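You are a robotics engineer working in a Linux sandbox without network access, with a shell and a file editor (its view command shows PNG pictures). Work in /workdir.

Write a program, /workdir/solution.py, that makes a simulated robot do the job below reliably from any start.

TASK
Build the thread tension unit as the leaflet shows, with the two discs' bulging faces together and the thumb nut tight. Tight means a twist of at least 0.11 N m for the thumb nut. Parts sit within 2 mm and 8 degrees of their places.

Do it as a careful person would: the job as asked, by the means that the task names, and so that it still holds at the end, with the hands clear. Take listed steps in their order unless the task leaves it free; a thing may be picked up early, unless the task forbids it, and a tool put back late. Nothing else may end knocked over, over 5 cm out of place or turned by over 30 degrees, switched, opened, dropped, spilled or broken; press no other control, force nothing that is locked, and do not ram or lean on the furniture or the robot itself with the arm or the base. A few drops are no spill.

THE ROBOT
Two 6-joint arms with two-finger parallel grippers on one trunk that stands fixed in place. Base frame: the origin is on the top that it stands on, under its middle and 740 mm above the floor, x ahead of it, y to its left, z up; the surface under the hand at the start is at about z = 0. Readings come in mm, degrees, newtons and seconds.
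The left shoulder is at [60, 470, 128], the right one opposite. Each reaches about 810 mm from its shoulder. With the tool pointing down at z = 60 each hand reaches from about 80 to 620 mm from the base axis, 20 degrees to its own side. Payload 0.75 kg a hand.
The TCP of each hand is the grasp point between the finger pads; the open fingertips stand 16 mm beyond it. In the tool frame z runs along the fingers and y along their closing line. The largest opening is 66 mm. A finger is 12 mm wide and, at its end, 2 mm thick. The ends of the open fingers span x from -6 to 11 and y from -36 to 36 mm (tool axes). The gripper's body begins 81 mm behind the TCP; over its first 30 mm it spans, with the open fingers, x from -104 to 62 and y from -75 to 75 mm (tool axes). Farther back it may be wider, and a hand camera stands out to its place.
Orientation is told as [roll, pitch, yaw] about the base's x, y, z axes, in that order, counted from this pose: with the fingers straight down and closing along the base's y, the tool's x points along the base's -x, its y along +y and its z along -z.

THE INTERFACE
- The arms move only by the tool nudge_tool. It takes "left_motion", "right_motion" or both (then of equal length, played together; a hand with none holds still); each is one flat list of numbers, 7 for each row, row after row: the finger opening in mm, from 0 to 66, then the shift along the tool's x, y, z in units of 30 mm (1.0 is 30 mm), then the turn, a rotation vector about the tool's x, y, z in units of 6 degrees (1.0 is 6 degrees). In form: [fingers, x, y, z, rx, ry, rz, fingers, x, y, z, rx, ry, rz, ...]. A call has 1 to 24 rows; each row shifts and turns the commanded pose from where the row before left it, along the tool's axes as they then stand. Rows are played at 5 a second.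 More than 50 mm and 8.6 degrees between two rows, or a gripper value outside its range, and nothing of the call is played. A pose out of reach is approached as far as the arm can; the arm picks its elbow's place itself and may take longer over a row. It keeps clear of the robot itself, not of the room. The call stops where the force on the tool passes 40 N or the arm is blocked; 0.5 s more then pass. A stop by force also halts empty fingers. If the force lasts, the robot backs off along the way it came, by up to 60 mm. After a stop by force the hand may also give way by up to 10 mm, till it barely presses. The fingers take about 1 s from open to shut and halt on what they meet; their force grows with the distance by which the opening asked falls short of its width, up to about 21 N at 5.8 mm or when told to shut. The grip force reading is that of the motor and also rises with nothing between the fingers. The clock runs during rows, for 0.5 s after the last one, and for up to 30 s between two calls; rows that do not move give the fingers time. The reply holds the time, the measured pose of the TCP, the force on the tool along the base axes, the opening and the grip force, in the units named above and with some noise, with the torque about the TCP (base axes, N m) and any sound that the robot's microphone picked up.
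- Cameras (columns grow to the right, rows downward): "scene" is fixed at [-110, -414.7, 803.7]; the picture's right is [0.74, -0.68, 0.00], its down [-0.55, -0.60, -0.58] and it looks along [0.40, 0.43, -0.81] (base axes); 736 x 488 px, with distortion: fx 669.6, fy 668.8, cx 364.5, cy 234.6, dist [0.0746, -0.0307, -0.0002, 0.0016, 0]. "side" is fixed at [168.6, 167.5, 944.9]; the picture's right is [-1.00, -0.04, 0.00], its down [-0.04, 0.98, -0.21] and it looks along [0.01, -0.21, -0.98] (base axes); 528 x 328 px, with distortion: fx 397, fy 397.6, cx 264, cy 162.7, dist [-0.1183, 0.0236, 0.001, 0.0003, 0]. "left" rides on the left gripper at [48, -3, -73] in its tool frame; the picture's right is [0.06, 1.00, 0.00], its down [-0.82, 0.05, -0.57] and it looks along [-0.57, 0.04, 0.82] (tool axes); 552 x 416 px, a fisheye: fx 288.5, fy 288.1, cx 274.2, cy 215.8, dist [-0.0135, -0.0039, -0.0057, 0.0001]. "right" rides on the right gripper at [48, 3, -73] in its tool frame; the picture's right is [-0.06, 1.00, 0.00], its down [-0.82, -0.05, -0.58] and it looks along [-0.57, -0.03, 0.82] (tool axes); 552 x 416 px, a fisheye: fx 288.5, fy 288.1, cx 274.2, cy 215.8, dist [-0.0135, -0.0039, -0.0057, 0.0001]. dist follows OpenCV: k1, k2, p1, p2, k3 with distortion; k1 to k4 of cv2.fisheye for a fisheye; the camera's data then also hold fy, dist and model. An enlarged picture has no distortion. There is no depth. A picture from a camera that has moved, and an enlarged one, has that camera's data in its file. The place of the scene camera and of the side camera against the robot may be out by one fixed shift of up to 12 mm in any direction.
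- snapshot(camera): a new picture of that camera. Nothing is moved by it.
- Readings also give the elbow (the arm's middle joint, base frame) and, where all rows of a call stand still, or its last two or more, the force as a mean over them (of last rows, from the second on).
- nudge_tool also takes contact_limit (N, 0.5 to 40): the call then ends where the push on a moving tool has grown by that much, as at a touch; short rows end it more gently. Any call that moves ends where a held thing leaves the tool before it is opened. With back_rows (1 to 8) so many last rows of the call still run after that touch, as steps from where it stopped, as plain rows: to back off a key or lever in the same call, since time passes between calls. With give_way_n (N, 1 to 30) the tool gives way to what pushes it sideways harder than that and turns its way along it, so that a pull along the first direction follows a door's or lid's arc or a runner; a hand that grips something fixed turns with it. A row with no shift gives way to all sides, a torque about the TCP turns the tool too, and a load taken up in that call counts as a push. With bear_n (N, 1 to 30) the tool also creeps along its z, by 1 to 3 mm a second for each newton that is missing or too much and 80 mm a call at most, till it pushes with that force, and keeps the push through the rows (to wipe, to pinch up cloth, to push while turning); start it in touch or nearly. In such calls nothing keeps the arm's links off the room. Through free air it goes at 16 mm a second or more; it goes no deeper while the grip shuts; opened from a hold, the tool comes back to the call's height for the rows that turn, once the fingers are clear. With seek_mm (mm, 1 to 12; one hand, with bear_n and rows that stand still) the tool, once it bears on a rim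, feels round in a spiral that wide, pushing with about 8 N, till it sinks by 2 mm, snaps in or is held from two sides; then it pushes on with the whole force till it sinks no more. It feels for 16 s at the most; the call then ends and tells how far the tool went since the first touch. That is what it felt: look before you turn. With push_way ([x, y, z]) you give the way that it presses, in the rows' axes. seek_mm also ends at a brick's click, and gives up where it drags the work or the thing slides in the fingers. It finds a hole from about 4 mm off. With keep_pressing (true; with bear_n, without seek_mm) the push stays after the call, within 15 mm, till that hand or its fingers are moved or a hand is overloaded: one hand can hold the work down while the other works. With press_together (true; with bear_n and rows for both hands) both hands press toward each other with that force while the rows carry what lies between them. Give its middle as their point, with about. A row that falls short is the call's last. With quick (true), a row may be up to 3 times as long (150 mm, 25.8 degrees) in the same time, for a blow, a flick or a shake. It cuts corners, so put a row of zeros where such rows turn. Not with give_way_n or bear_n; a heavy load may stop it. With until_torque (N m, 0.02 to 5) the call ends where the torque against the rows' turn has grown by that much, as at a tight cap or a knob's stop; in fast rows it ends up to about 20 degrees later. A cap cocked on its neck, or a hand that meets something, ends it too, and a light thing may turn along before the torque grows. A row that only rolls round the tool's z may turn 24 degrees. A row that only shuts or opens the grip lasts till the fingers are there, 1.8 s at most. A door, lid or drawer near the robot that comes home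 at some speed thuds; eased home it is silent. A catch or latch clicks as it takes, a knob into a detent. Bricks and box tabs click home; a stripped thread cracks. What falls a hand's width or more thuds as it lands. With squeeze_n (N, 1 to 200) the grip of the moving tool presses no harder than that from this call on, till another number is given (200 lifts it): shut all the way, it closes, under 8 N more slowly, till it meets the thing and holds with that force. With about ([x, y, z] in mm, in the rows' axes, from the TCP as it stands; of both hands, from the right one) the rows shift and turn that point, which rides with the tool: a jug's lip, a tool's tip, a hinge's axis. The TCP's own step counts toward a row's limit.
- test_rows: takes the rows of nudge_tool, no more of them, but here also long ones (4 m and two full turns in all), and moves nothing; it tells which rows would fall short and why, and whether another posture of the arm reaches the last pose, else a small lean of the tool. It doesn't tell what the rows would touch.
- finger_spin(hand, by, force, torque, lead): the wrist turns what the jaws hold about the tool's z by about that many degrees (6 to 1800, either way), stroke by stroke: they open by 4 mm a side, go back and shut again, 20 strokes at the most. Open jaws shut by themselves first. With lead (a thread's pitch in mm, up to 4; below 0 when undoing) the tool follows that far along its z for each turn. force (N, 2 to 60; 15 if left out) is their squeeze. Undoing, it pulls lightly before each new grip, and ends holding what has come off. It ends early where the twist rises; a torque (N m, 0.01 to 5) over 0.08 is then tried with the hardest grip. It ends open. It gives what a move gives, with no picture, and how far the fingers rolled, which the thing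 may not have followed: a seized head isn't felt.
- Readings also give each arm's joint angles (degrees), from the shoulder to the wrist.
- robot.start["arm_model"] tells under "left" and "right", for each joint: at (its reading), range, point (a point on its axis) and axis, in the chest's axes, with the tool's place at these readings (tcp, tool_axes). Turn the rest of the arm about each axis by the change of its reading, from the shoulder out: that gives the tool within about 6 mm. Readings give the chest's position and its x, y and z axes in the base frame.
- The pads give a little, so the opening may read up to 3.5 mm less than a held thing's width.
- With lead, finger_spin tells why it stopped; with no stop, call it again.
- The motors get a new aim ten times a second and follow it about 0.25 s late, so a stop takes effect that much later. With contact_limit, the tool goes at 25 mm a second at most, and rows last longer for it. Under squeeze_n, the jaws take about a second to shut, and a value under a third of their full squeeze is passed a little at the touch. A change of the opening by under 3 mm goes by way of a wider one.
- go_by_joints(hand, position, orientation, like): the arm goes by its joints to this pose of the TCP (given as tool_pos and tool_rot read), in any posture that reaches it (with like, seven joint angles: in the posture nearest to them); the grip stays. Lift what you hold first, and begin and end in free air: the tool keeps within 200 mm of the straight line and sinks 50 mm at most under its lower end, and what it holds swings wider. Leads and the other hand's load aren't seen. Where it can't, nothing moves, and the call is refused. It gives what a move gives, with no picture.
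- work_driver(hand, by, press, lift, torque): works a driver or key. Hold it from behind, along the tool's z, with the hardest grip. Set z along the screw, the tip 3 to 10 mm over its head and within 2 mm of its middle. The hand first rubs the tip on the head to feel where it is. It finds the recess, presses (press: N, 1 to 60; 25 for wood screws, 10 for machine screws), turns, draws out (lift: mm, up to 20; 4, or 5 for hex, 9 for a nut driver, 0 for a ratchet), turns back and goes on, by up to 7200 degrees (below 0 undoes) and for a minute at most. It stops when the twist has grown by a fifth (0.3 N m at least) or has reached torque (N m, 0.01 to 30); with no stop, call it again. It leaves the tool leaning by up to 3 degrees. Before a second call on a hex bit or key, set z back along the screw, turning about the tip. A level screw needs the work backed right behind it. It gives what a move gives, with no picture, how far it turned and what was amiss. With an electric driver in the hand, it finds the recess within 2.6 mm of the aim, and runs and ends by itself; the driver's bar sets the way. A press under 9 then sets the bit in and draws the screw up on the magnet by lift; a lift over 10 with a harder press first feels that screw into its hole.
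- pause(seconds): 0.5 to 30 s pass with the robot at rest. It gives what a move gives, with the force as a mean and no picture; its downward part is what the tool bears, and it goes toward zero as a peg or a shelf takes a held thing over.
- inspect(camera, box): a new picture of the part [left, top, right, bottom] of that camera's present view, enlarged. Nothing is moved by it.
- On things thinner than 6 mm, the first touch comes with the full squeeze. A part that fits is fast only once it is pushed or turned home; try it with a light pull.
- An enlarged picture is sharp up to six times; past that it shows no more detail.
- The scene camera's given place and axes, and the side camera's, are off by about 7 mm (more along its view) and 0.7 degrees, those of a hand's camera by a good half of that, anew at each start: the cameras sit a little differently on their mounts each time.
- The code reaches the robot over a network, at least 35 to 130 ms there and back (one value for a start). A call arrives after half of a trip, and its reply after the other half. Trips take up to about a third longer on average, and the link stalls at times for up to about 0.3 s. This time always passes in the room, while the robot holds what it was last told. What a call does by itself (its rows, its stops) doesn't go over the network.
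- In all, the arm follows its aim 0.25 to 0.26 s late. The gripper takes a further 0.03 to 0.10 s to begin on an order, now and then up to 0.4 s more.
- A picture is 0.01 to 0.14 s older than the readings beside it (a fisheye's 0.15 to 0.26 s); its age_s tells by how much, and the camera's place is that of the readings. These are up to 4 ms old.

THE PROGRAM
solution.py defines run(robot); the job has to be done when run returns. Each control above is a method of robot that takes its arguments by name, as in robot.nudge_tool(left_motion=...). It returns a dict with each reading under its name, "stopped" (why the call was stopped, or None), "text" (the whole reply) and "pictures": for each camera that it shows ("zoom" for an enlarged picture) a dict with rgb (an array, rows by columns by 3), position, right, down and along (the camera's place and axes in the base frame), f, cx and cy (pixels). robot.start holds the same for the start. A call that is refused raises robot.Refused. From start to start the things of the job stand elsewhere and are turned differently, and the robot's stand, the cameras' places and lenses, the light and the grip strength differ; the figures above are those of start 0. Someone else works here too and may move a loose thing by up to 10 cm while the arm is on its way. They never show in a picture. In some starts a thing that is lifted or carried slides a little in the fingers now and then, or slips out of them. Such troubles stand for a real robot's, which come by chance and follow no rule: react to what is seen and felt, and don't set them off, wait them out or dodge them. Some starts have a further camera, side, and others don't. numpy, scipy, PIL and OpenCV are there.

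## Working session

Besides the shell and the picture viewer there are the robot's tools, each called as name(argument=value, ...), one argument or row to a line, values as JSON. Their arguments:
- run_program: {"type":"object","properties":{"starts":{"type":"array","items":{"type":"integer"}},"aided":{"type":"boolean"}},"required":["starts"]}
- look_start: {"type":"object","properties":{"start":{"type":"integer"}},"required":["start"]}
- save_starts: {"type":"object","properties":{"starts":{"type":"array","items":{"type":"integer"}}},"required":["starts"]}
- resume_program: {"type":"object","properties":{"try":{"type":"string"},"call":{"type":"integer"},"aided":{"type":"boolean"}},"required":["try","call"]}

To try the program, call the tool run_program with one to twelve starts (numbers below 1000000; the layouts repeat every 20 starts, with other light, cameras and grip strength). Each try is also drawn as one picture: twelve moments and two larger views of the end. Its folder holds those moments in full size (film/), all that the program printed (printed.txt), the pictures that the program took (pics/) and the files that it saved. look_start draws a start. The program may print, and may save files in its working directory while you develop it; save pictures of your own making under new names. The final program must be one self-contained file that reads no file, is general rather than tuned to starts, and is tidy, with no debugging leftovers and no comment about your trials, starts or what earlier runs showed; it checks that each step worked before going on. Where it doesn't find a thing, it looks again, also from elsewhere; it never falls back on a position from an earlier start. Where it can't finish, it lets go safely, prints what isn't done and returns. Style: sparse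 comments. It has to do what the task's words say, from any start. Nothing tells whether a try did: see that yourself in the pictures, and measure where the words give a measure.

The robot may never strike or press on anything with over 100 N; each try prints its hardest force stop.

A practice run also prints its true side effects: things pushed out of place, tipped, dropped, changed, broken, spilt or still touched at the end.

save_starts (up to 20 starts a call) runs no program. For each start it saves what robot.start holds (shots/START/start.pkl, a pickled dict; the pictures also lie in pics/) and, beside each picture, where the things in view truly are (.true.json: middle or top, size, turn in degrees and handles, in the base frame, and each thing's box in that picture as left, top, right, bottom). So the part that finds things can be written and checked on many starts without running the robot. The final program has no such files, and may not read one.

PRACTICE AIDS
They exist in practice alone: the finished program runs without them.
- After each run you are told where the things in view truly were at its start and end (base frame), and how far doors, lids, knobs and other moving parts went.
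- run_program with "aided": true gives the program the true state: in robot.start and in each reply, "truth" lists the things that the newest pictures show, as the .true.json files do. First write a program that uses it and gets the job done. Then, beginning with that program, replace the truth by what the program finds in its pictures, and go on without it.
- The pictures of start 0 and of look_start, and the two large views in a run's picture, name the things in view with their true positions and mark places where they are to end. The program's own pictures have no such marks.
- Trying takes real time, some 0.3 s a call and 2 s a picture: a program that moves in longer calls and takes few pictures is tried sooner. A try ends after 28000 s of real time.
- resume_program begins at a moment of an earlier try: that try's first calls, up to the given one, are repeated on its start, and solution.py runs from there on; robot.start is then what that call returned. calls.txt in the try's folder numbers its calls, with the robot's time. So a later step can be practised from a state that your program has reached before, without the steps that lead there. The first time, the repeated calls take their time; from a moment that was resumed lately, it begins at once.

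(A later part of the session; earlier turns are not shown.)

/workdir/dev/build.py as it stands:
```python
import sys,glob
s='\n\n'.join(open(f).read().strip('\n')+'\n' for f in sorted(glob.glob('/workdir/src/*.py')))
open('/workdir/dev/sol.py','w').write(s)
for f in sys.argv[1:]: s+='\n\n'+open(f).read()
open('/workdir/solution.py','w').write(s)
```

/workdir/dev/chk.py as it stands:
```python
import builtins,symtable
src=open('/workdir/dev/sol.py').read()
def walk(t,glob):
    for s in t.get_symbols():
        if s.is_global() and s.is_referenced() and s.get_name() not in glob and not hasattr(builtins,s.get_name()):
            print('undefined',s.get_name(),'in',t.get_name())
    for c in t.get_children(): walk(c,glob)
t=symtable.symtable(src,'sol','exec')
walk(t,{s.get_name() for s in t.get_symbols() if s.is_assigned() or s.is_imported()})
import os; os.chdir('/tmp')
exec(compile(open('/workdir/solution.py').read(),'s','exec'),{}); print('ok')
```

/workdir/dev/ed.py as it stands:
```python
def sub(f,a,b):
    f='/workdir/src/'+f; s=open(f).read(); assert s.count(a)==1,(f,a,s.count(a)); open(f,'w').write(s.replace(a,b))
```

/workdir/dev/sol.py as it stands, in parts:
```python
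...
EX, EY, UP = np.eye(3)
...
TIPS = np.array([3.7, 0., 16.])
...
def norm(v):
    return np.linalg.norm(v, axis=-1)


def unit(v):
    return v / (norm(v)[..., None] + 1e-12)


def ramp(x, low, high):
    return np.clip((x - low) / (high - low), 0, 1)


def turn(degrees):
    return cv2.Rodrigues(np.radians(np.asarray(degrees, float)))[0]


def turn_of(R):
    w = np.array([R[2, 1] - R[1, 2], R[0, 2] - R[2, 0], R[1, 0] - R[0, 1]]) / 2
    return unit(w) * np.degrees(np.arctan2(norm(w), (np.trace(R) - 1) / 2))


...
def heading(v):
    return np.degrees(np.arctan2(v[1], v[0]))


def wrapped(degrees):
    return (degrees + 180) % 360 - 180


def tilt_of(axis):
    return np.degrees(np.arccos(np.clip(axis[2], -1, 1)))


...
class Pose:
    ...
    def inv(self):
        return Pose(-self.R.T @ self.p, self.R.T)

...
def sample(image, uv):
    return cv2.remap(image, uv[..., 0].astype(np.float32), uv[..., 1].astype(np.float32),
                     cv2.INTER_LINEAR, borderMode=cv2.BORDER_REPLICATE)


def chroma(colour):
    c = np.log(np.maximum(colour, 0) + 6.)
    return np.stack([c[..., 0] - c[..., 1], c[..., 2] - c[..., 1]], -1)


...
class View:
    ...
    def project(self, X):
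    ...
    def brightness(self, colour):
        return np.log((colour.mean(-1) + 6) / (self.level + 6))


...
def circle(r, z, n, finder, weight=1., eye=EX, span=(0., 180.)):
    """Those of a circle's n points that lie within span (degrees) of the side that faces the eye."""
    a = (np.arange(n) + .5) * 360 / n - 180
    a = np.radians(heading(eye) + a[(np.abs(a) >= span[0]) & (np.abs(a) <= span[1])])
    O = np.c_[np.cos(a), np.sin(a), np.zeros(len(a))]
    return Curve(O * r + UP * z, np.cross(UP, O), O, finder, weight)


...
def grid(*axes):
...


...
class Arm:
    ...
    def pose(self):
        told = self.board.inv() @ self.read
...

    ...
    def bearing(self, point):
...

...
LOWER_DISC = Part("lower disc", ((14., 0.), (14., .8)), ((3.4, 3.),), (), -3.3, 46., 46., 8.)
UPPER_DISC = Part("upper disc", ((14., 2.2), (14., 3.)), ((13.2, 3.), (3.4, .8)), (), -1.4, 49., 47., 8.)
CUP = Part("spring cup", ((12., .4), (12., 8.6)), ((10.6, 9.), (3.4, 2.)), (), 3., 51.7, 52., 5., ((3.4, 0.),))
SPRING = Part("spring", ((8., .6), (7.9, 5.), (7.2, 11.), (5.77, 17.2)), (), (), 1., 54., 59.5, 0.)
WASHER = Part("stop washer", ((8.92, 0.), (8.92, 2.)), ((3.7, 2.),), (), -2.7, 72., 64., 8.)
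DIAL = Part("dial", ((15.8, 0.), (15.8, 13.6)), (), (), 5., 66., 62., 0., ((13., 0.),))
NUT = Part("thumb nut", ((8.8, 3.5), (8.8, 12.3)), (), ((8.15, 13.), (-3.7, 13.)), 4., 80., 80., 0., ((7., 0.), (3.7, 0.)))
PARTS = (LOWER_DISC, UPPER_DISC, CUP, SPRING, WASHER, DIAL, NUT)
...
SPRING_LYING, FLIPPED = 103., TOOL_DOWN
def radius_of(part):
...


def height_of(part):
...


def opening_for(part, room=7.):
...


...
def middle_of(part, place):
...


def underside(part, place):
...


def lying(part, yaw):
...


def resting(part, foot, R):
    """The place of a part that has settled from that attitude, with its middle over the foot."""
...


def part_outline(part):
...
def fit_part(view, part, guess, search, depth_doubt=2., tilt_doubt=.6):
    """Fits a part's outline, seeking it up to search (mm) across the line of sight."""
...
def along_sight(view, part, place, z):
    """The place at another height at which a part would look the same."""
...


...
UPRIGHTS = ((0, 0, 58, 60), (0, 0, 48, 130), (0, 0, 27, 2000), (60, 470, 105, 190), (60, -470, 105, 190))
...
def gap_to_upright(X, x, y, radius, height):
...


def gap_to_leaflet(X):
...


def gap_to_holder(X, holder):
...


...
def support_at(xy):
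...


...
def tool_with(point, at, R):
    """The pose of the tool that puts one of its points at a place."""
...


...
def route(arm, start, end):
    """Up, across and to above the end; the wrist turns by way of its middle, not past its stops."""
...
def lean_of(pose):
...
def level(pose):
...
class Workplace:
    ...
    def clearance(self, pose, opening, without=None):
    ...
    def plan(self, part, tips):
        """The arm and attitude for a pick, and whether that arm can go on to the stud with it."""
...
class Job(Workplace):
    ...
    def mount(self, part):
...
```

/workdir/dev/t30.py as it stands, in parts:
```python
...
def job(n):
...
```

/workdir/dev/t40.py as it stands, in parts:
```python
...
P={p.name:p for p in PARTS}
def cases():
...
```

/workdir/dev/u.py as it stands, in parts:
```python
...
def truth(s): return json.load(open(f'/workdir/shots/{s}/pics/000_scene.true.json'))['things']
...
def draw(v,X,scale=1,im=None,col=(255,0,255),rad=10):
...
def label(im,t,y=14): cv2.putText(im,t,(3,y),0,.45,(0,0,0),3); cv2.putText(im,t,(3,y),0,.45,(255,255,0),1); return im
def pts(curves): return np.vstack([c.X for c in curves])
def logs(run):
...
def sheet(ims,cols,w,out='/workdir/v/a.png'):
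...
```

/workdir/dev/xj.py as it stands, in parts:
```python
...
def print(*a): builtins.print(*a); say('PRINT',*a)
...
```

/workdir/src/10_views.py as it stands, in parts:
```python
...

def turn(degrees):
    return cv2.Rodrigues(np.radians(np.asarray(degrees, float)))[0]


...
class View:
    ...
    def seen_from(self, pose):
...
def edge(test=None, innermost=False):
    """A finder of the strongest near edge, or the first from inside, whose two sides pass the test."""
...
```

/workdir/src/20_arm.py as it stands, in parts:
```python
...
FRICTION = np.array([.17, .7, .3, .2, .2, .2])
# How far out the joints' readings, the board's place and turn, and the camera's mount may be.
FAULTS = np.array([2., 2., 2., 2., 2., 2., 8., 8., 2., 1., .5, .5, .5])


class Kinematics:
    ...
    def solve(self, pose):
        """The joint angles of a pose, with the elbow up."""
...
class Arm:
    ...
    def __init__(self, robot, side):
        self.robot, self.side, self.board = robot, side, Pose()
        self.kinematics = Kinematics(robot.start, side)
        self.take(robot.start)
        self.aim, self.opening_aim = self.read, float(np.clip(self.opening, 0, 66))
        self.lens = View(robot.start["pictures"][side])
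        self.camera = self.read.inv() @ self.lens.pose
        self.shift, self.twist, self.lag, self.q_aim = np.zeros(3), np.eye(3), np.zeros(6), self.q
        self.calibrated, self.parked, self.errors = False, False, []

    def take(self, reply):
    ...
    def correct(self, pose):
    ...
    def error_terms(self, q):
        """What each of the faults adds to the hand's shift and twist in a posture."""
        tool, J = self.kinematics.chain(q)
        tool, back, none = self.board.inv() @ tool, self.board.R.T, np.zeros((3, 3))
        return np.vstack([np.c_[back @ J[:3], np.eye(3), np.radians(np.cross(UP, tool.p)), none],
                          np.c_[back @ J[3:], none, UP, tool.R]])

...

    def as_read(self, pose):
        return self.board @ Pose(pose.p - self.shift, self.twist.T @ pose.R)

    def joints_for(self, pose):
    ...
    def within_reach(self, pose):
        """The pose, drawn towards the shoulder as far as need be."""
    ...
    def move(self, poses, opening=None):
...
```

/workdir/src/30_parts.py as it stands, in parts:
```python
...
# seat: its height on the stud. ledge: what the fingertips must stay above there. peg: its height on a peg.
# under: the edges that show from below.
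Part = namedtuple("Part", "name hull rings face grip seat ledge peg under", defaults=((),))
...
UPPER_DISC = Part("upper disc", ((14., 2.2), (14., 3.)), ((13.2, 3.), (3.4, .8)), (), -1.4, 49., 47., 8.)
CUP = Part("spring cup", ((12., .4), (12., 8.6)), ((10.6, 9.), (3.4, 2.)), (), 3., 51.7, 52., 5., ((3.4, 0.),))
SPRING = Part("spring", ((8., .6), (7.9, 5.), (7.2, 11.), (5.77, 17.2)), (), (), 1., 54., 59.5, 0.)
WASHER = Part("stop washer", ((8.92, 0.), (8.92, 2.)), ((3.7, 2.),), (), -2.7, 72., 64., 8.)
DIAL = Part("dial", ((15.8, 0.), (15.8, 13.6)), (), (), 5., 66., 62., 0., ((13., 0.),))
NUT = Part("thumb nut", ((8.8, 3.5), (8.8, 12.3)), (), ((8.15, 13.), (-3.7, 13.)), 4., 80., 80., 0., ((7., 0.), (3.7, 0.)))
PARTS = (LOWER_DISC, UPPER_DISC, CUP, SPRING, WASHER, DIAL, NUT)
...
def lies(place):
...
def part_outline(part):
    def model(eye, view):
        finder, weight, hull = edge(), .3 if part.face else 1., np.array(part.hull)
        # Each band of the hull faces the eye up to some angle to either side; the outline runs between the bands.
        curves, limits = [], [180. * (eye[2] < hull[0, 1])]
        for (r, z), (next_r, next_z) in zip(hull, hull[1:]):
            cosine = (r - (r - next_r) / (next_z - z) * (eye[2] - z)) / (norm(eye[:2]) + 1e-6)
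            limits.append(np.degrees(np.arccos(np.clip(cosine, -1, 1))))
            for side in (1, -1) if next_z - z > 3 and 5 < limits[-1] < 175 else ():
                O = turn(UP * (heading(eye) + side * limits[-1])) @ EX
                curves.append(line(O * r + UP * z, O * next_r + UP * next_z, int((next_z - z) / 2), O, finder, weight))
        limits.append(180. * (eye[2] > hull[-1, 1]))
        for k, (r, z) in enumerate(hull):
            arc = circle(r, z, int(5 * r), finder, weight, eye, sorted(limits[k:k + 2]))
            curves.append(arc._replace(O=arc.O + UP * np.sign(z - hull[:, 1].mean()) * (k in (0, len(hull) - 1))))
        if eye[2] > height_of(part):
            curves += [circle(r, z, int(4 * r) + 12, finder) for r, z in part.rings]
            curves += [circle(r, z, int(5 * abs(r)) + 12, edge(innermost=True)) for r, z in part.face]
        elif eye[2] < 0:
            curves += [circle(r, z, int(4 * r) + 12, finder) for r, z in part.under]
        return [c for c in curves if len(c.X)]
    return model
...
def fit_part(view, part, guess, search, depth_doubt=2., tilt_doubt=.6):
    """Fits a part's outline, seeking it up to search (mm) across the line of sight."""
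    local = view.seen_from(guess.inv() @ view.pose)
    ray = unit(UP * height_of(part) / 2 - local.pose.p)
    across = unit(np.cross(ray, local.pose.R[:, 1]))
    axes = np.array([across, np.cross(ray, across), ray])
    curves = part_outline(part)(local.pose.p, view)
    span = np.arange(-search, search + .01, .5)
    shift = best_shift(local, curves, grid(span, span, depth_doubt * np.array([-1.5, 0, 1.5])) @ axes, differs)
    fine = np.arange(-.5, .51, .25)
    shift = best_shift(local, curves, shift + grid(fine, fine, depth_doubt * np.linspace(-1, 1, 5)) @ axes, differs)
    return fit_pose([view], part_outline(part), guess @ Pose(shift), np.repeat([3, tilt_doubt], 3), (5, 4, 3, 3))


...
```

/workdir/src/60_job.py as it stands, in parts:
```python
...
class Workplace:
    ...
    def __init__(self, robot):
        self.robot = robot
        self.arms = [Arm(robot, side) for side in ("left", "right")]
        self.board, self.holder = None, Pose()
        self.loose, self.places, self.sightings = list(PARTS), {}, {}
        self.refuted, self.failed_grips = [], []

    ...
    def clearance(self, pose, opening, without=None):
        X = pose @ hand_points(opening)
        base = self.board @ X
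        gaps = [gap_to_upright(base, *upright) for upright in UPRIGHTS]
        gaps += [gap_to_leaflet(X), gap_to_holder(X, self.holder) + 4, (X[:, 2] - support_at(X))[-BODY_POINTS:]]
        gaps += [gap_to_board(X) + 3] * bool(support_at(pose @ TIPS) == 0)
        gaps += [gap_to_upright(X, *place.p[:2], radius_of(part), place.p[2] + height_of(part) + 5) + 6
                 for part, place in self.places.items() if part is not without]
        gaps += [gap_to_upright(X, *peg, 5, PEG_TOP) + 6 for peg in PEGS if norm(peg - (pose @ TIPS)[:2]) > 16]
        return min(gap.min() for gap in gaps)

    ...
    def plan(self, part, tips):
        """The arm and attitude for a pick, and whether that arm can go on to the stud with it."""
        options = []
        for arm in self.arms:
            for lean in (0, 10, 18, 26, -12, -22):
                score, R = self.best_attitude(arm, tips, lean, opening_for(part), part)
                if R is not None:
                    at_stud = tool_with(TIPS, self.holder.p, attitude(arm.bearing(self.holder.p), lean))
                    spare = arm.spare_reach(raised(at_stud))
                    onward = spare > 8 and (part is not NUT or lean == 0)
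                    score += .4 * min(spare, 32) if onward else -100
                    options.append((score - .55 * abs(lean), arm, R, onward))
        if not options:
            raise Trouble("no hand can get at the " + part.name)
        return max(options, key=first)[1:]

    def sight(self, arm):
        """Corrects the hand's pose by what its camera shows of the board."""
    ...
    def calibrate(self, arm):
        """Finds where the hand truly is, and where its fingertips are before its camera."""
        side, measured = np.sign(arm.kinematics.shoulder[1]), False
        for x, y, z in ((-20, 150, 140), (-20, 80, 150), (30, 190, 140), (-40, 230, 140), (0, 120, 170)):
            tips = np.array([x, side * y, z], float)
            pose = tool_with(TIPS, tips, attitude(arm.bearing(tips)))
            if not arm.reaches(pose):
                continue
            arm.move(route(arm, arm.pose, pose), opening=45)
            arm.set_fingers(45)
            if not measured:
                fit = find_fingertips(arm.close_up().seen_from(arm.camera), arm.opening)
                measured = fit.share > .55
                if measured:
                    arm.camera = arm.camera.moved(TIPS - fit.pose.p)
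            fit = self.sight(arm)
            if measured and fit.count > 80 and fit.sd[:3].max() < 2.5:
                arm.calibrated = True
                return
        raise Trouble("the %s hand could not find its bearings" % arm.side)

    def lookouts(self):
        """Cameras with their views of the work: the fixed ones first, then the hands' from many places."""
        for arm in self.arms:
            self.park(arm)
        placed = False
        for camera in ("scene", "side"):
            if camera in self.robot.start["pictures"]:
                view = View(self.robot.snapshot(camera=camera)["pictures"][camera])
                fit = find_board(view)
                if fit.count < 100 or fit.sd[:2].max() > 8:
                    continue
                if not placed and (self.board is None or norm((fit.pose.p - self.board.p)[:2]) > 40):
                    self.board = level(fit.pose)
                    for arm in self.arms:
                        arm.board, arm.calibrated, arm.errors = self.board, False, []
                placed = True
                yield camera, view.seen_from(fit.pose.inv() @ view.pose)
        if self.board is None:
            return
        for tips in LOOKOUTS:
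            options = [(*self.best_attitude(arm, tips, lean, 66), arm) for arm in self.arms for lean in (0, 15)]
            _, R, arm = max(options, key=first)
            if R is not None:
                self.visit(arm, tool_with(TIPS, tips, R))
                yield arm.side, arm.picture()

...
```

```bash
cd /workdir/dev && python3 - <<'E'
from ed import sub
sub('20_arm.py','''# How far out the joints' readings, the board's place and turn, and the camera's mount may be.
FAULTS = np.array([2., 2., 2., 2., 2., 2., 8., 8., 2., 1., .5, .5, .5])
''','''# How far out the board's place and turn may be, then each arm's joint readings and its camera's mount.
FAULTS = np.array([11., 11., 2., 1.] + 2 * (6 * [2.] + 3 * [.5]))


class Faults:
    """The likeliest faults, going by the errors of the hands that were seen so far."""

    def __init__(self):
        self.weight, self.sum, self.values = np.diag(FAULTS ** -2), np.zeros(len(FAULTS)), np.zeros(len(FAULTS))

    def learn(self, terms, error, doubt):
        self.weight += terms.T / doubt ** 2 @ terms
        self.sum += terms.T / doubt ** 2 @ error
        self.values = np.linalg.solve(self.weight, self.sum)

    def set_right(self, board):
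        return board @ Pose(self.values[:3], turn(UP * self.values[3])).inv()
''')
sub('20_arm.py','''        self.robot, self.side, self.board = robot, side, Pose()
''','''        self.robot, self.side, self.board, self.faults = robot, side, Pose(), Faults()
''')
sub('20_arm.py','''        self.calibrated, self.parked, self.errors = False, False, []
''','''        self.calibrated, self.parked = False, False
''')
s=open('/workdir/src/20_arm.py').read()
a=s.index('        return np.vstack([np.c_[back @ J[:3], np.eye(3)'); b=s.index('    def as_read')
s=s[:a]+'''        board = np.r_[np.c_[np.eye(3), np.radians(np.cross(UP, tool.p))], np.c_[none, UP]]
        own = np.r_[np.c_[back @ J[:3], none], np.c_[back @ J[3:], tool.R]]
        return np.c_[board, own * (self.side == "left"), own * (self.side == "right")]

    def remember_error(self, sd):
        error, doubt = np.r_[self.shift, turn_of(self.twist)], np.hypot(1.5 * sd, np.repeat([.7, .15], 3))
        self.faults.learn(self.error_terms(self.q), error, doubt)

    def expect_error(self, pose):
        """Takes on the error that the hand is likely to have at a pose, going by those seen elsewhere."""
        error = self.error_terms(self.joints_for(self.within_reach(pose))) @ self.faults.values
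        self.shift, self.twist = error[:3], turn(error[3:])

'''+s[b:]
open('/workdir/src/20_arm.py','w').write(s)
sub('60_job.py','''        self.board, self.holder = None, Pose()
''','''        self.board, self.faults, self.holder = None, Faults(), Pose()
''')
sub('60_job.py','''        base = self.board @ X
''','''        base = self.faults.set_right(self.board) @ X
''')
sub('60_job.py','''                    self.board = level(fit.pose)
                    for arm in self.arms:
                        arm.board, arm.calibrated, arm.errors = self.board, False, []
''','''                    self.board, self.faults = level(fit.pose), Faults()
                    for arm in self.arms:
                        arm.board, arm.faults, arm.calibrated = self.board, self.faults, False
''')
sub('60_job.py','''                continue
            arm.move(route(arm, arm.pose, pose), opening=45)
''','''                continue
            arm.expect_error(pose)
            arm.move(route(arm, arm.pose, pose), opening=45)
''')
E
cd .. && python3 dev/build.py && python3 dev/chk.py && cd dev && cat > t42.py <<'E'
from t30 import *
import re
from multiprocessing import Pool
def one(d):
    n=int(d.split('start')[1]); J=job(n%20); T=J.board; L=logs(d.split('/')[-1]); out=[]; last=None; pe=[]
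    for e in L:
        if e.get('kind')!='wide': continue
        if last is None or norm(last-e['board'].p)>1:
            last=e['board'].p; J.faults=Faults(); J.board=e['board']
            for a in J.arms: a.board,a.faults=J.board,J.faults
        A=J.arms[e['side']=='right']; A.read=e['read']
        try: A.q=A.kinematics.solve(A.read)
        except Trouble: continue
        A.correct(e['pose']); J.holder=e['holder']; A.picture=lambda: e['v']; A.calibrated=e['step']!='calibrate'
        f=J.sight(A); out.append(norm((J.faults.set_right(J.board).p-T.p)[:2]))
    return '%d raw %.0f est '%(n,norm((J.board.p-T.p)[:2]))+' '.join('%.0f'%x for x in out[:12])+' .. %.0f'%out[-1]
if __name__=='__main__':
    for r in Pool(2).map(one,sorted(glob.glob('/workdir/runs/03[78]*'))): print(r)
E
python3 t42.py
```

```text
ok
110 raw 5 est 5 4 3 3 3 1 1 2 2 2 2 3 .. 2
111 raw 20 est 11 10 10 8 8 7 7 6 6 6 6 6 .. 5
112 raw 13 est 39 27 20 19 17 15 14 14 14 14 14 13 .. 7
113 raw 10 est 5 5 4 2 2 2 2 1 1 1 1 1 .. 1
114 raw 14 est 3 6 4 2 2 3 3 3 3 3 3 3 .. 3
115 raw 3 est 4 3 1 2 3 4 4 4 4 5 5 5 .. 5
116 raw 18 est 17 16 13 11 10 8 7 7 6 6 6 6 .. 6
120 raw 10 est 2 2 1 1 2 2 2 2 2 2 2 2 .. 3
125 raw 24 est 12 12 10 9 9 7 7 8 7 8 8 8 .. 7
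127 raw 6 est 2 3 2 1 1 1 1 2 2 2 2 2 .. 4
117 raw 33 est 16 16 7 2 3 3 3 3 .. 3
118 raw 14 est 6 5 2 3 3 3 3 3 3 2 2 2 .. 2
119 raw 3 est 3 3 4 3 3 4 4 5 5 5 5 5 .. 5
121 raw 11 est 4 5 7 4 4 4 4 4 4 5 5 4 .. 4
122 raw 10 est 5 4 4 3 3 4 4 4 4 4 4 4 .. 4
123 raw 13 est 4 2 1 1 1 1 1 1 1 1 1 2 .. 2
124 raw 12 est 4 5 5 10 9 9 9 9 10 10 10 9 .. 10
126 raw 14 est 14 14 14 5 5 7 7 7 7 7 7 7 .. 6
128 raw 6 est 5 4 2 4 5 4 5 4 4 4 5 4 .. 5
129 raw 11 est 2 2 1 1 2 0 0 1 1 1 1 1 .. 1
```

```bash
cd /workdir/dev; cat > t43.py <<'E'
from t30 import *
from multiprocessing import Pool
N={'spring cup':CUP,'beehive spring':SPRING,'stop washer':WASHER,'numbered dial':DIAL,'thumb nut':NUT}
def setup(n):
    J=job(n); 
    for t in truth(n):
        p=J.board.inv()@np.array(t['centre'],float); part=N.get(t['name'])
        if 'disc' in t['name']: part=LOWER_DISC if p[1]<0 else UPPER_DISC
        if part: J.places[part]=Pose(p-UP*height_of(part)/2)
    return J
def one(n):
    J=setup(n); out=[]; P=dict(J.places)
    for part in PARTS:
        if part not in P: continue
        tips=P[part].p+UP*part.grip
        try:
            arm,R,on=J.plan(part,tips); room=J.clearance(tool_with(TIPS,tips,R),opening_for(part),part)
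            if room<13 or not on: out.append('%s %s room %.0f%s'%(part.name[-6:],np.round(tips).astype(int),room,'' if on else ' relay'))
        except Trouble: out.append(part.name+' FAIL')
        del J.places[part]
    return '%d %s %s'%(n,J.board.p[:2].astype(int),'; '.join(out))
def row(a):
    n,x,part=a; J=job(n); s=''
    for y in range(420,-421,-30):
        p=np.array([x,y,0.]); p[2]=support_at(p); b=J.board@p
        if gap_to_holder(p+UP*10,J.holder)<radius_of(part) or min(gap_to_upright(b,*u) for u in UPRIGHTS)<radius_of(part) or gap_to_leaflet(p)<radius_of(part): s+='#'; continue
        try: s+='.' if J.plan(part,p+UP*part.grip)[2] else 'r'
        except Trouble: s+='X'
    return '%4d %s'%(x,s)
if __name__=='__main__':
    p=Pool(2)
    if len(sys.argv)<2: print('\n'.join(p.map(one,range(20))))
    else:
        for r in zip(*[p.map(row,[(n,x,part) for x in range(170,-261,-30)]) for n,part in ((17,DIAL),(11,DIAL),(3,NUT))]): print(' '.join(r))
E
time python3 t43.py; time python3 t43.py m
```

```text
0 [220  20] spring [-146   56    1] room 5
1 [320  70] mb nut [ 149 -203   16] room 20 relay
2 [220  70] 
3 [270 -30] 
4 [270  70] 
5 [270  20] 
6 [220  20] 
7 [320  70] 
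8 [270  20] 
9 [220  70] spring [-140  115    1] room 9
10 [320  20] 
11 [320  70] mb nut [  82 -224   16] room 22 relay
12 [220  70] mb nut [  72 -251   16] room 25 relay
13 [220  70] 
14 [320  70] mb nut [ 106 -140   16] room 36 relay
15 [220  70] 
16 [320  70] 
17 [220  70] 
18 [270  20] 
19 [270  70] mb nut [  14 -197   16] room 23 relay
 170 .............................  170 .............................  170 .............................
 140 .............................  140 .............................  140 .............................
 110 .............................  110 .............................  110 .............................
  80 .............................   80 .............................   80 .............................
  50 .............................   50 .............................   50 .............................
  20 .............###.............   20 .............###.............   20 .............###.............
 -10 ...X.........###.............  -10 .............###.............  -10 .............###.............
 -40 X#XX.........###............r  -40 .............###.............  -40 .............###.............
 -70 ####X......................rr  -70 .............................  -70 r........................r.rX
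-100 #####......................rX -100 ...X......................... -100 Xr.......................XXX#
-130 #####XX......XXXXXX.r......rX -130 XXX.......................... -130 #Xr....................XXX###
-160 #####X.........###X.......rr# -160 ###X........................r -160 #Xrr....................rX###
-190 #####X........X####r.......rX -190 ####X......................rX -190 ##Xr........rXr.........X####
-220 #####.........#####X.......rX -220 #####X.....................rX -220 ##X........X###X........X####
-250 ####X.........X####r.......rr -250 #####X.........X##.........r# -250 #Xrr.......#####........rX###
real	0m7.708s
user	0m14.425s
sys	0m0.104s

real	1m37.368s
user	3m5.245s
sys	0m0.124s
```

```bash
cd /workdir/dev && cat > t44.py <<'E'
from t43 import *
def one(a):
    n,d=a; J=setup(n); J.faults.values[:2]=d
    for p in PARTS[:3]: J.places.pop(p)
    tips=J.places[SPRING].p+UP*SPRING.grip
    try:
        arm,R,on=J.plan(SPRING,tips); return '%s%d/%d:%.0f'%(arm.side[0],wrapped(heading(-R[:,0])-arm.bearing(tips)),lean_of(Pose(R=R)),J.clearance(tool_with(TIPS,tips,R),30,SPRING))
    except Trouble: return 'FAIL'
if __name__=='__main__':
    p=Pool(2)
    for n in (0,9,12,17,3,18): print(n,p.map(one,[(n,d) for d in ((0,0),(6,0),(12,0),(0,6),(0,12),(8,8),(14,14),(-8,-8))]))
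E
python3 t44.py
```

```text
0 ['l117/-12:5', 'l132/-12:3', 'l-47/25:2', 'l-77/25:4', 'l-77/25:4', 'l-47/25:2', 'l-47/25:2', 'l102/-12:5']
9 ['l-94/0:9', 'l-94/0:9', 'l-94/0:9', 'l-94/0:9', 'l-94/0:9', 'l-94/0:9', 'l-94/0:9', 'l-94/0:9']
12 ['l-89/0:21', 'l-89/0:21', 'l90/0:22', 'l-104/0:20', 'l-104/0:20', 'l-104/0:20', 'l75/0:15', 'l-89/0:28']
17 ['l95/0:20', 'l95/0:16', 'l95/0:10', 'l95/0:19', 'l95/0:18', 'l95/0:11', 'l95/0:4', 'l5/0:20']
3 ['r-1/0:20', 'r-1/0:20', 'r-1/0:20', 'r-1/0:20', 'r-1/0:20', 'r-1/0:20', 'r-1/0:20', 'r-1/0:20']
18 ['l-14/0:23', 'l-14/0:23', 'l-14/0:23', 'l-14/0:23', 'l-14/0:23', 'l-14/0:23', 'l-14/0:23', 'l-14/0:23']
```

```bash
cd /workdir/dev && python3 - <<'E'
from ed import sub
sub('60_job.py','''            for lean in (0, 10, 18, 26, -12, -22):
                score, R''','''            for lean in (0, 10, 18, 26, -12, -22) if options or arm is self.arms[0] else ():
                score, R''') if 0 else None
sub('60_job.py','''        for arm in self.arms:
            for lean in (0, 10, 18, 26, -12, -22):
                score, R = self.best_attitude''','''        for lean in (0, 10, 18, 26, -12, -22, 35, -32):
            for arm in self.arms if abs(lean) < 30 or not options else ():
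                score, R = self.best_attitude''')
E
cd .. && python3 dev/build.py && cd dev && cat > t45.py <<'E'
from t40 import *
def silhouette_fits(view, part, foot):
    middle = foot + UP * radius_of(part) * .7
    ray = unit(middle - view.pose.p); across = unit(np.cross(ray, EX + EY)); axes = np.array([across, np.cross(ray, across)])
    span = np.arange(-40., 40, .5); cells = grid(span, span)
    colour = sample(cv2.GaussianBlur(view.image, (0, 0), 1.5), view.project(middle + cells @ axes).reshape(160, 160, 2))
    tint, light = chroma(colour), view.brightness(colour)
    ring = (np.abs(norm(cells) - 27) < 5).reshape(160, 160)
    odd = np.maximum(ramp(norm(tint - np.median(tint[ring], 0)), .03, .08), ramp(np.abs(light - np.median(light[ring]) + .15), .6, .9))
    vote = (2 * odd - 1).astype(np.float32)
    body = np.vstack([circle(r, z, 24, None).X for r, z in part.hull + part.under + part.face[:1]])
    out = []
    for R in [np.eye(3), FLIPPED] + [lying(part, yaw) for yaw in range(0, 360, 15)]:
        place = resting(part, foot, R); X = place @ body - view.pose.p
        X = X * (norm(middle - view.pose.p) / (X @ ray))[:, None] @ axes.T
        c = X.mean(0)
        shape = cv2.fillConvexPoly(np.zeros((101, 101), np.uint8), cv2.convexHull(np.round((X - c)[:, ::-1] * 2 + 50).astype(np.int32)), 1)
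        T = shape * 2. - cv2.dilate(shape, np.ones((9, 9))) * 1.
        score = cv2.matchTemplate(vote, T.astype(np.float32), cv2.TM_CCORR) / np.abs(T).sum()
        ij = np.array(np.unravel_index(score.argmax(), score.shape))
        out.append((score.max(), Pose(along_sight(view, part, place.p + ((ij - 30) / 2 - c) @ axes, place.p[2]), R)))
    return out, odd
def one(c):
    s,k,v,name,g,t=c; part=P[name]; foot=middle_of(part,g)*(1,1,0); foot[2]=underside(part,g)
    S,odd=silhouette_fits(v,part,foot); sc=np.array([x[0] for x in S])
    keep=[i for i in range(len(S)) if i<2 or sc[i]>sc.max()-.04]
    F={i:fit_part(v,part,S[i][1],1.5,2.,.6 if i<2 else 4.) for i in keep}
    tot={i:sc[i]*2+F[i].share for i in F}; b=max(tot,key=tot.get); best=F[b]
    im=draw(v,best.pose@pts(part_outline(part)(best.pose.inv()@v.pose.p,v)),1,rad=12)
    u=v.project(middle_of(part,best.pose)).astype(int); u=np.clip(u,130,v.size-130); im=im[u[1]-130:u[1]+130,u[0]-130:u[0]+130].copy()
    im[:80,:80]=(cv2.resize(odd.astype(np.float32),(80,80))*255)[...,None]
    tl=tilt_of(best.pose.R[:,2]); ok=abs(tl-t)<20
    return (name,t),'%d #%d %s t%d: %s sil %.2f %.2f %.2f  sh %.2f %.2f %.2f'%(s,k,name[-5:],t,'ok' if ok else 'BAD %d'%tl,sc[0],sc[1],sc[2:].max(),F[0].share,F[1].share,best.share),label(im,'%d #%d t%d'%(s,k,t),250),ok
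if __name__=='__main__':
    C=cases(); R=sorted(Pool(2).map(one,C),key=lambda r:r[0])
    for r in R:
        if not r[3] or r[0][1]==180: print(r[1])
    print(sum(r[3] for r in R),len(R))
    sheet([r[2] for r in R if r[0][1]],9,170)
E
python3 t45.py
```

```text
114 #59 dial t0: BAD 89 sil 0.45 0.45 0.46  sh 0.22 0.18 0.35
22 #47 dial t180: ok sil 0.82 0.81 0.69  sh 0.67 0.82 0.82
22 #49 dial t180: BAD 0 sil 0.85 0.85 0.72  sh 0.82 0.82 0.82
26 #109 dial t180: BAD 0 sil 0.72 0.71 0.73  sh 0.49 0.46 0.49
36 #111 dial t180: ok sil 0.76 0.76 0.70  sh 0.73 0.77 0.77
36 #113 dial t180: BAD 0 sil 0.83 0.83 0.76  sh 0.73 0.63 0.73
22 #95 g cup t180: ok sil 0.68 0.68 0.65  sh 0.41 0.69 0.69
22 #97 g cup t180: ok sil 0.72 0.73 0.65  sh 0.50 0.87 0.87
35 #82 g cup t180: ok sil 0.93 0.93 0.78  sh 0.44 0.70 0.70
35 #84 g cup t180: ok sil 0.84 0.84 0.78  sh 0.48 0.65 0.65
35 #47 b nut t90: BAD 179 sil 0.62 0.63 0.67  sh 0.32 0.46 0.46
22 #122 b nut t180: BAD 0 sil 0.78 0.78 0.76  sh 0.55 0.36 0.55
22 #124 b nut t180: BAD 88 sil 0.74 0.74 0.77  sh 0.57 0.56 0.55
35 #109 b nut t180: BAD 0 sil 0.76 0.76 0.76  sh 0.47 0.46 0.47
35 #111 b nut t180: BAD 0 sil 0.75 0.77 0.79  sh 0.55 0.45 0.55
54 63
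```

View /workdir/v/a.png

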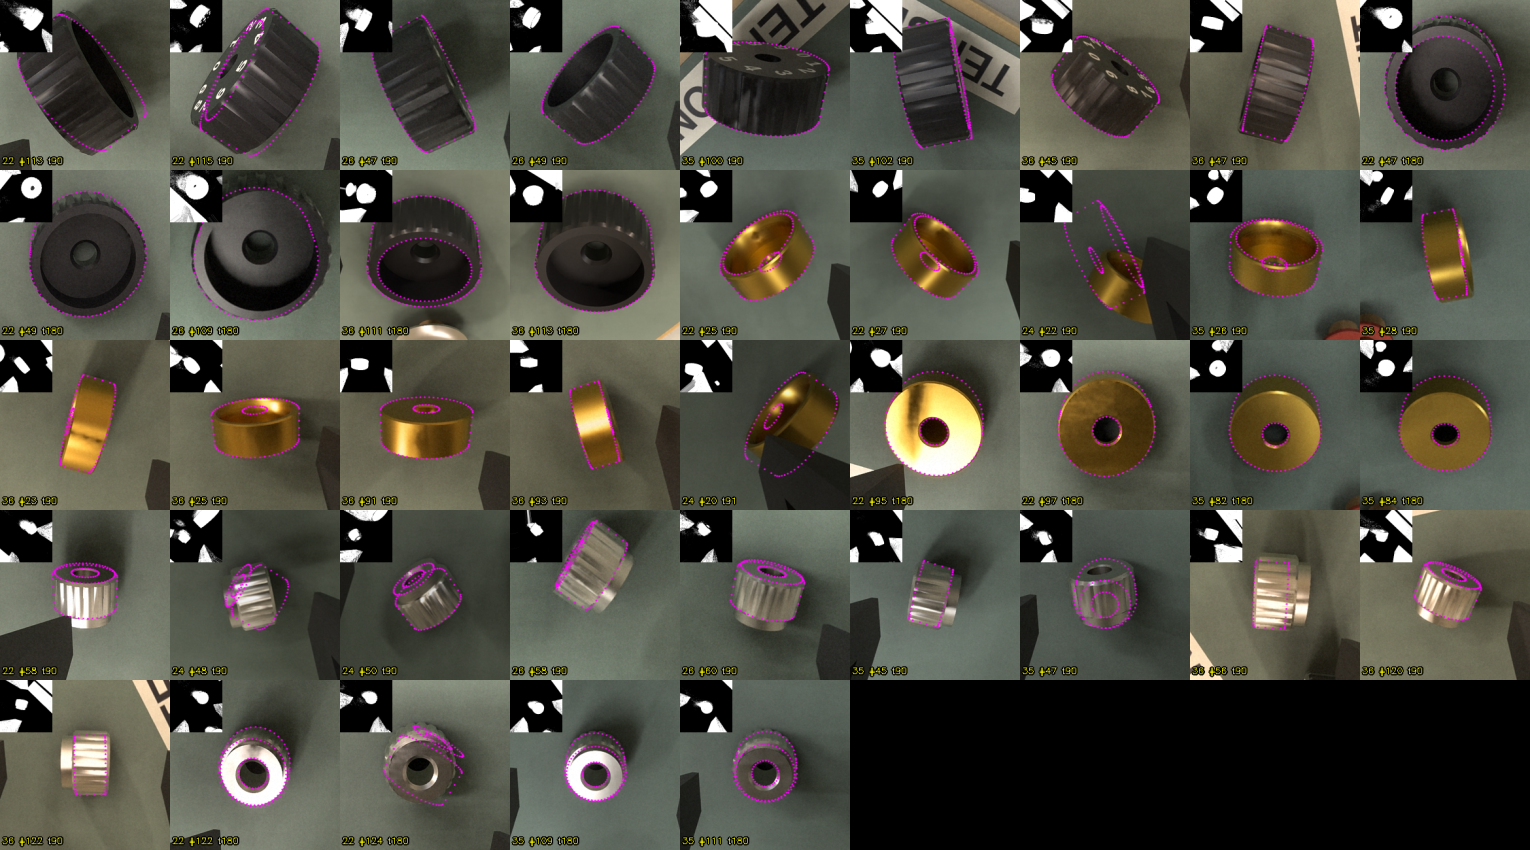

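```bash
cd /workdir/dev; python3 - <<'E'
from ed import sub
sub('30_parts.py','''# under: the edges that show from below.''','''# under: the edges of its lower face.''')
sub('30_parts.py','5., ((3.4, 0.),))','5., ((-3.4, 0.),))')
sub('30_parts.py','((13., 0.),))','((-13., 0.),))')
sub('30_parts.py','((7., 0.), (3.7, 0.)))','((6.6, 0.), (-3.7, 0.)))')
sub('30_parts.py','''            curves += [circle(r, z, int(5 * abs(r)) + 12, edge(innermost=True)) for r, z in part.face]
        elif eye[2] < 0:
            curves += [circle(r, z, int(4 * r) + 12, finder) for r, z in part.under]
''','''        for r, z in part.face if eye[2] > height_of(part) else part.under if eye[2] < 0 else ():
            curves.append(circle(r, z, int(5 * abs(r)) + 12, edge(innermost=True)))
''')
s=open('/workdir/src/30_parts.py').read()
s+='''

def digits_agree(view, place):
    """1 if the dial's face towards the camera has digits or none as that place would have it, else -1."""
    upper = (place.inv() @ view.pose.p)[2] > 7
    ring = view.project(place @ circle(11.5, 14 * upper, 200, None).X)
    light = view.brightness(sample(view.image, ring[None]))[0]
    return 1 if (np.mean(light - gaussian_filter1d(light, 6, mode="wrap") > .25) > .06) == upper else -1


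def match_silhouettes(view, part, foot):
    """For each way in which a part can rest near the foot: how well it covers what stands out there, and its place."""
    middle = foot + UP * height_of(part) / 2
    axes, cells = across(middle - view.pose.p), grid(*2 * [np.arange(-40., 40, .5)]).reshape(160, 160, 2)
    colour = sample(cv2.GaussianBlur(view.image, (0, 0), 1.5), view.project(middle + cells @ axes))
    tint, light, ground = chroma(colour), view.brightness(colour), np.abs(norm(cells) - 27) < 5
    tint, light = tint - np.median(tint[ground], 0), light - np.median(light[ground])
    vote = 2 * np.maximum(ramp(norm(tint), .03, .08), ramp(np.abs(light + .15), .6, .9)).astype(np.float32) - 1
    body = np.vstack([circle(r, z, 24, None).X for r, z in part.hull + part.under + part.face])
    for R in [np.eye(3), FLIPPED] + [lying(part, yaw) for yaw in range(0, 360, 15)]:
        place = resting(part, foot, R)
        rays = place @ body - view.pose.p
        points = unit(rays) @ axes.T * norm(middle - view.pose.p)
        corners = cv2.convexHull(np.round(2 * (points - points.mean(0))[:, ::-1] + 50).astype(np.int32))
        shape = cv2.fillConvexPoly(np.zeros((101, 101), np.float32), corners, 1)
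        shape = 2 * shape - cv2.dilate(shape, np.ones((9, 9)))
        score = cv2.matchTemplate(vote, shape, cv2.TM_CCORR) / np.abs(shape).sum()
        shift = (np.array(np.unravel_index(score.argmax(), score.shape)) - 30) / 2 - points.mean(0)
        yield score.max(), Pose(along_sight(view, part, place.p + shift @ axes, place.p[2]), R)


def place_of_fallen(view, part, foot):
    """The place of a part that may lie on its side or upside down."""
    matches, options = list(match_silhouettes(view, part, foot)), []
    for k, (cover, place) in enumerate(matches):
        if k < 2 or cover > max(map(first, matches)) - .04:
            fit = fit_part(view, part, place, 2, 1., .6 if k < 2 else 4.)
            marks = digits_agree(view, fit.pose) if part is DIAL else 0
            options.append((2 * cover + fit.share + .1 * marks + (.08, .05, 0)[min(k, 2)], fit.pose))
    return max(options, key=first)[1]
'''
open('/workdir/src/30_parts.py','w').write(s)
sub('10_views.py','''def turn(degrees):''','''def across(ray):
    """Two unit vectors at right angles to a ray that isn't level, and to each other."""
    side = unit(np.cross(ray, EX))
    return np.array([side, np.cross(unit(ray), side)])


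def turn(degrees):''')
sub('30_parts.py','''        ray = unit(middle - view.pose.p)
        axes = np.array([unit(np.cross(ray, EX + EY)), unit(np.cross(ray, np.cross(ray, EX + EY)))])
        cells = grid(*2 * [np.arange(-22., 22, .4)])
''','''        axes, cells = across(middle - view.pose.p), grid(*2 * [np.arange(-22., 22, .4)])
''')
sub('30_parts.py','''    across = unit(np.cross(ray, local.pose.R[:, 1]))
    axes = np.array([across, np.cross(ray, across), ray])
''','''    side = unit(np.cross(ray, local.pose.R[:, 1]))
    axes = np.array([side, np.cross(ray, side), ray])
''')
E
cd .. && python3 dev/build.py && cd dev && cat > t46.py <<'E'
from u import *
from multiprocessing import Pool
P={p.name:p for p in PARTS}
def cases():
    C=[]
    for s in (22,24,26,35,36):
        for k,e in enumerate(logs('036_start%d'%s)):
            if 'true' in e:
                name=e['part']; T=e['true'][0]
                if name=='spring': T=[t for t in e['true']][-1]
                C.append((s,k,e['v'],name,Pose(*e['guess']),T[2]))
    for r in glob.glob('/workdir/runs/03[78]*'):
        for k,e in enumerate(logs(r.split('/')[-1])):
            if e.get('step')=='hover' and e.get('kind')=='near' and e['part'] in ('spring cup','dial','thumb nut','spring') and e.get('fits') and e['fits'][0]['share']>.5:
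                f=e['fits'][0]; g=Pose(*f['pose']); C.append((int(r[-3:]),k,e['v'].seen_from(Pose(*f['cam'])),e['part'],g,100*lies(g)))
    return C
def one(c):
    s,k,v,name,g,t=c; part=P[name]; foot=middle_of(part,g)*(1,1,0); foot[2]=underside(part,g)
    p=place_of_fallen(v,part,foot); tl=tilt_of(p.R[:,2]); ok=abs(tl-t)<25; f=fit_part(v,part,p,1.5,3.,5. if lies(p) else .6)
    im=draw(v,p@pts(part_outline(part)(p.inv()@v.pose.p,v)),1,rad=12)
    u=v.project(middle_of(part,p)).astype(int); u=np.clip(u,130,v.size-130); im=im[u[1]-130:u[1]+130,u[0]-130:u[0]+130].copy()
    return (name,round(t/90)),'%d #%d %s t%d: got %d sh %.2f'%(s,k,name,t,tl,f.share),label(im,'%d #%d t%d got %d'%(s,k,t,tl),250),ok,f.share
if __name__=='__main__':
    C=cases(); R=sorted(Pool(2).map(one,C),key=lambda r:r[0])
    for r in R:
        if not r[3]: print(r[1])
    for k in sorted({r[0] for r in R}): x=[r for r in R if r[0]==k]; print(k,sum(r[3] for r in x),len(x),'min share %.2f'%min([r[4] for r in x if r[3]]+[1]))
    sheet([r[2] for r in R if not r[3]][:18],9,170)
E
time python3 t46.py
```

```text
114 #59 dial t0: got 179 sh 0.15
116 #59 dial t0: got 90 sh 0.23
119 #59 dial t0: got 89 sh 0.42
26 #109 dial t180: got 0 sh 0.60
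118 #45 spring t0: got 102 sh 0.36
127 #49 spring t0: got 179 sh 0.65
110 #47 spring t0: got 105 sh 0.88
128 #62 thumb nut t0: got 88 sh 0.68
35 #47 thumb nut t90: got 179 sh 0.52
36 #56 thumb nut t90: got 0 sh 0.34
22 #122 thumb nut t180: got 0 sh 0.56
22 #124 thumb nut t180: got 0 sh 0.57
35 #109 thumb nut t180: got 0 sh 0.53
35 #111 thumb nut t180: got 0 sh 0.55
('dial', 0) 16 19 min share 0.62
('dial', 1) 8 8 min share 0.45
('dial', 2) 4 5 min share 0.72
('spring', 0) 17 20 min share 0.60
('spring', 1) 12 12 min share 0.46
('spring', 2) 4 4 min share 0.67
('spring cup', 0) 22 22 min share 0.82
('spring cup', 1) 10 10 min share 0.22
('spring cup', 2) 4 4 min share 0.70
('thumb nut', 0) 23 24 min share 0.60
('thumb nut', 1) 8 10 min share 0.47
('thumb nut', 2) 0 4 min share 1.00
real	0m23.956s
user	0m31.207s
sys	0m2.094s
```

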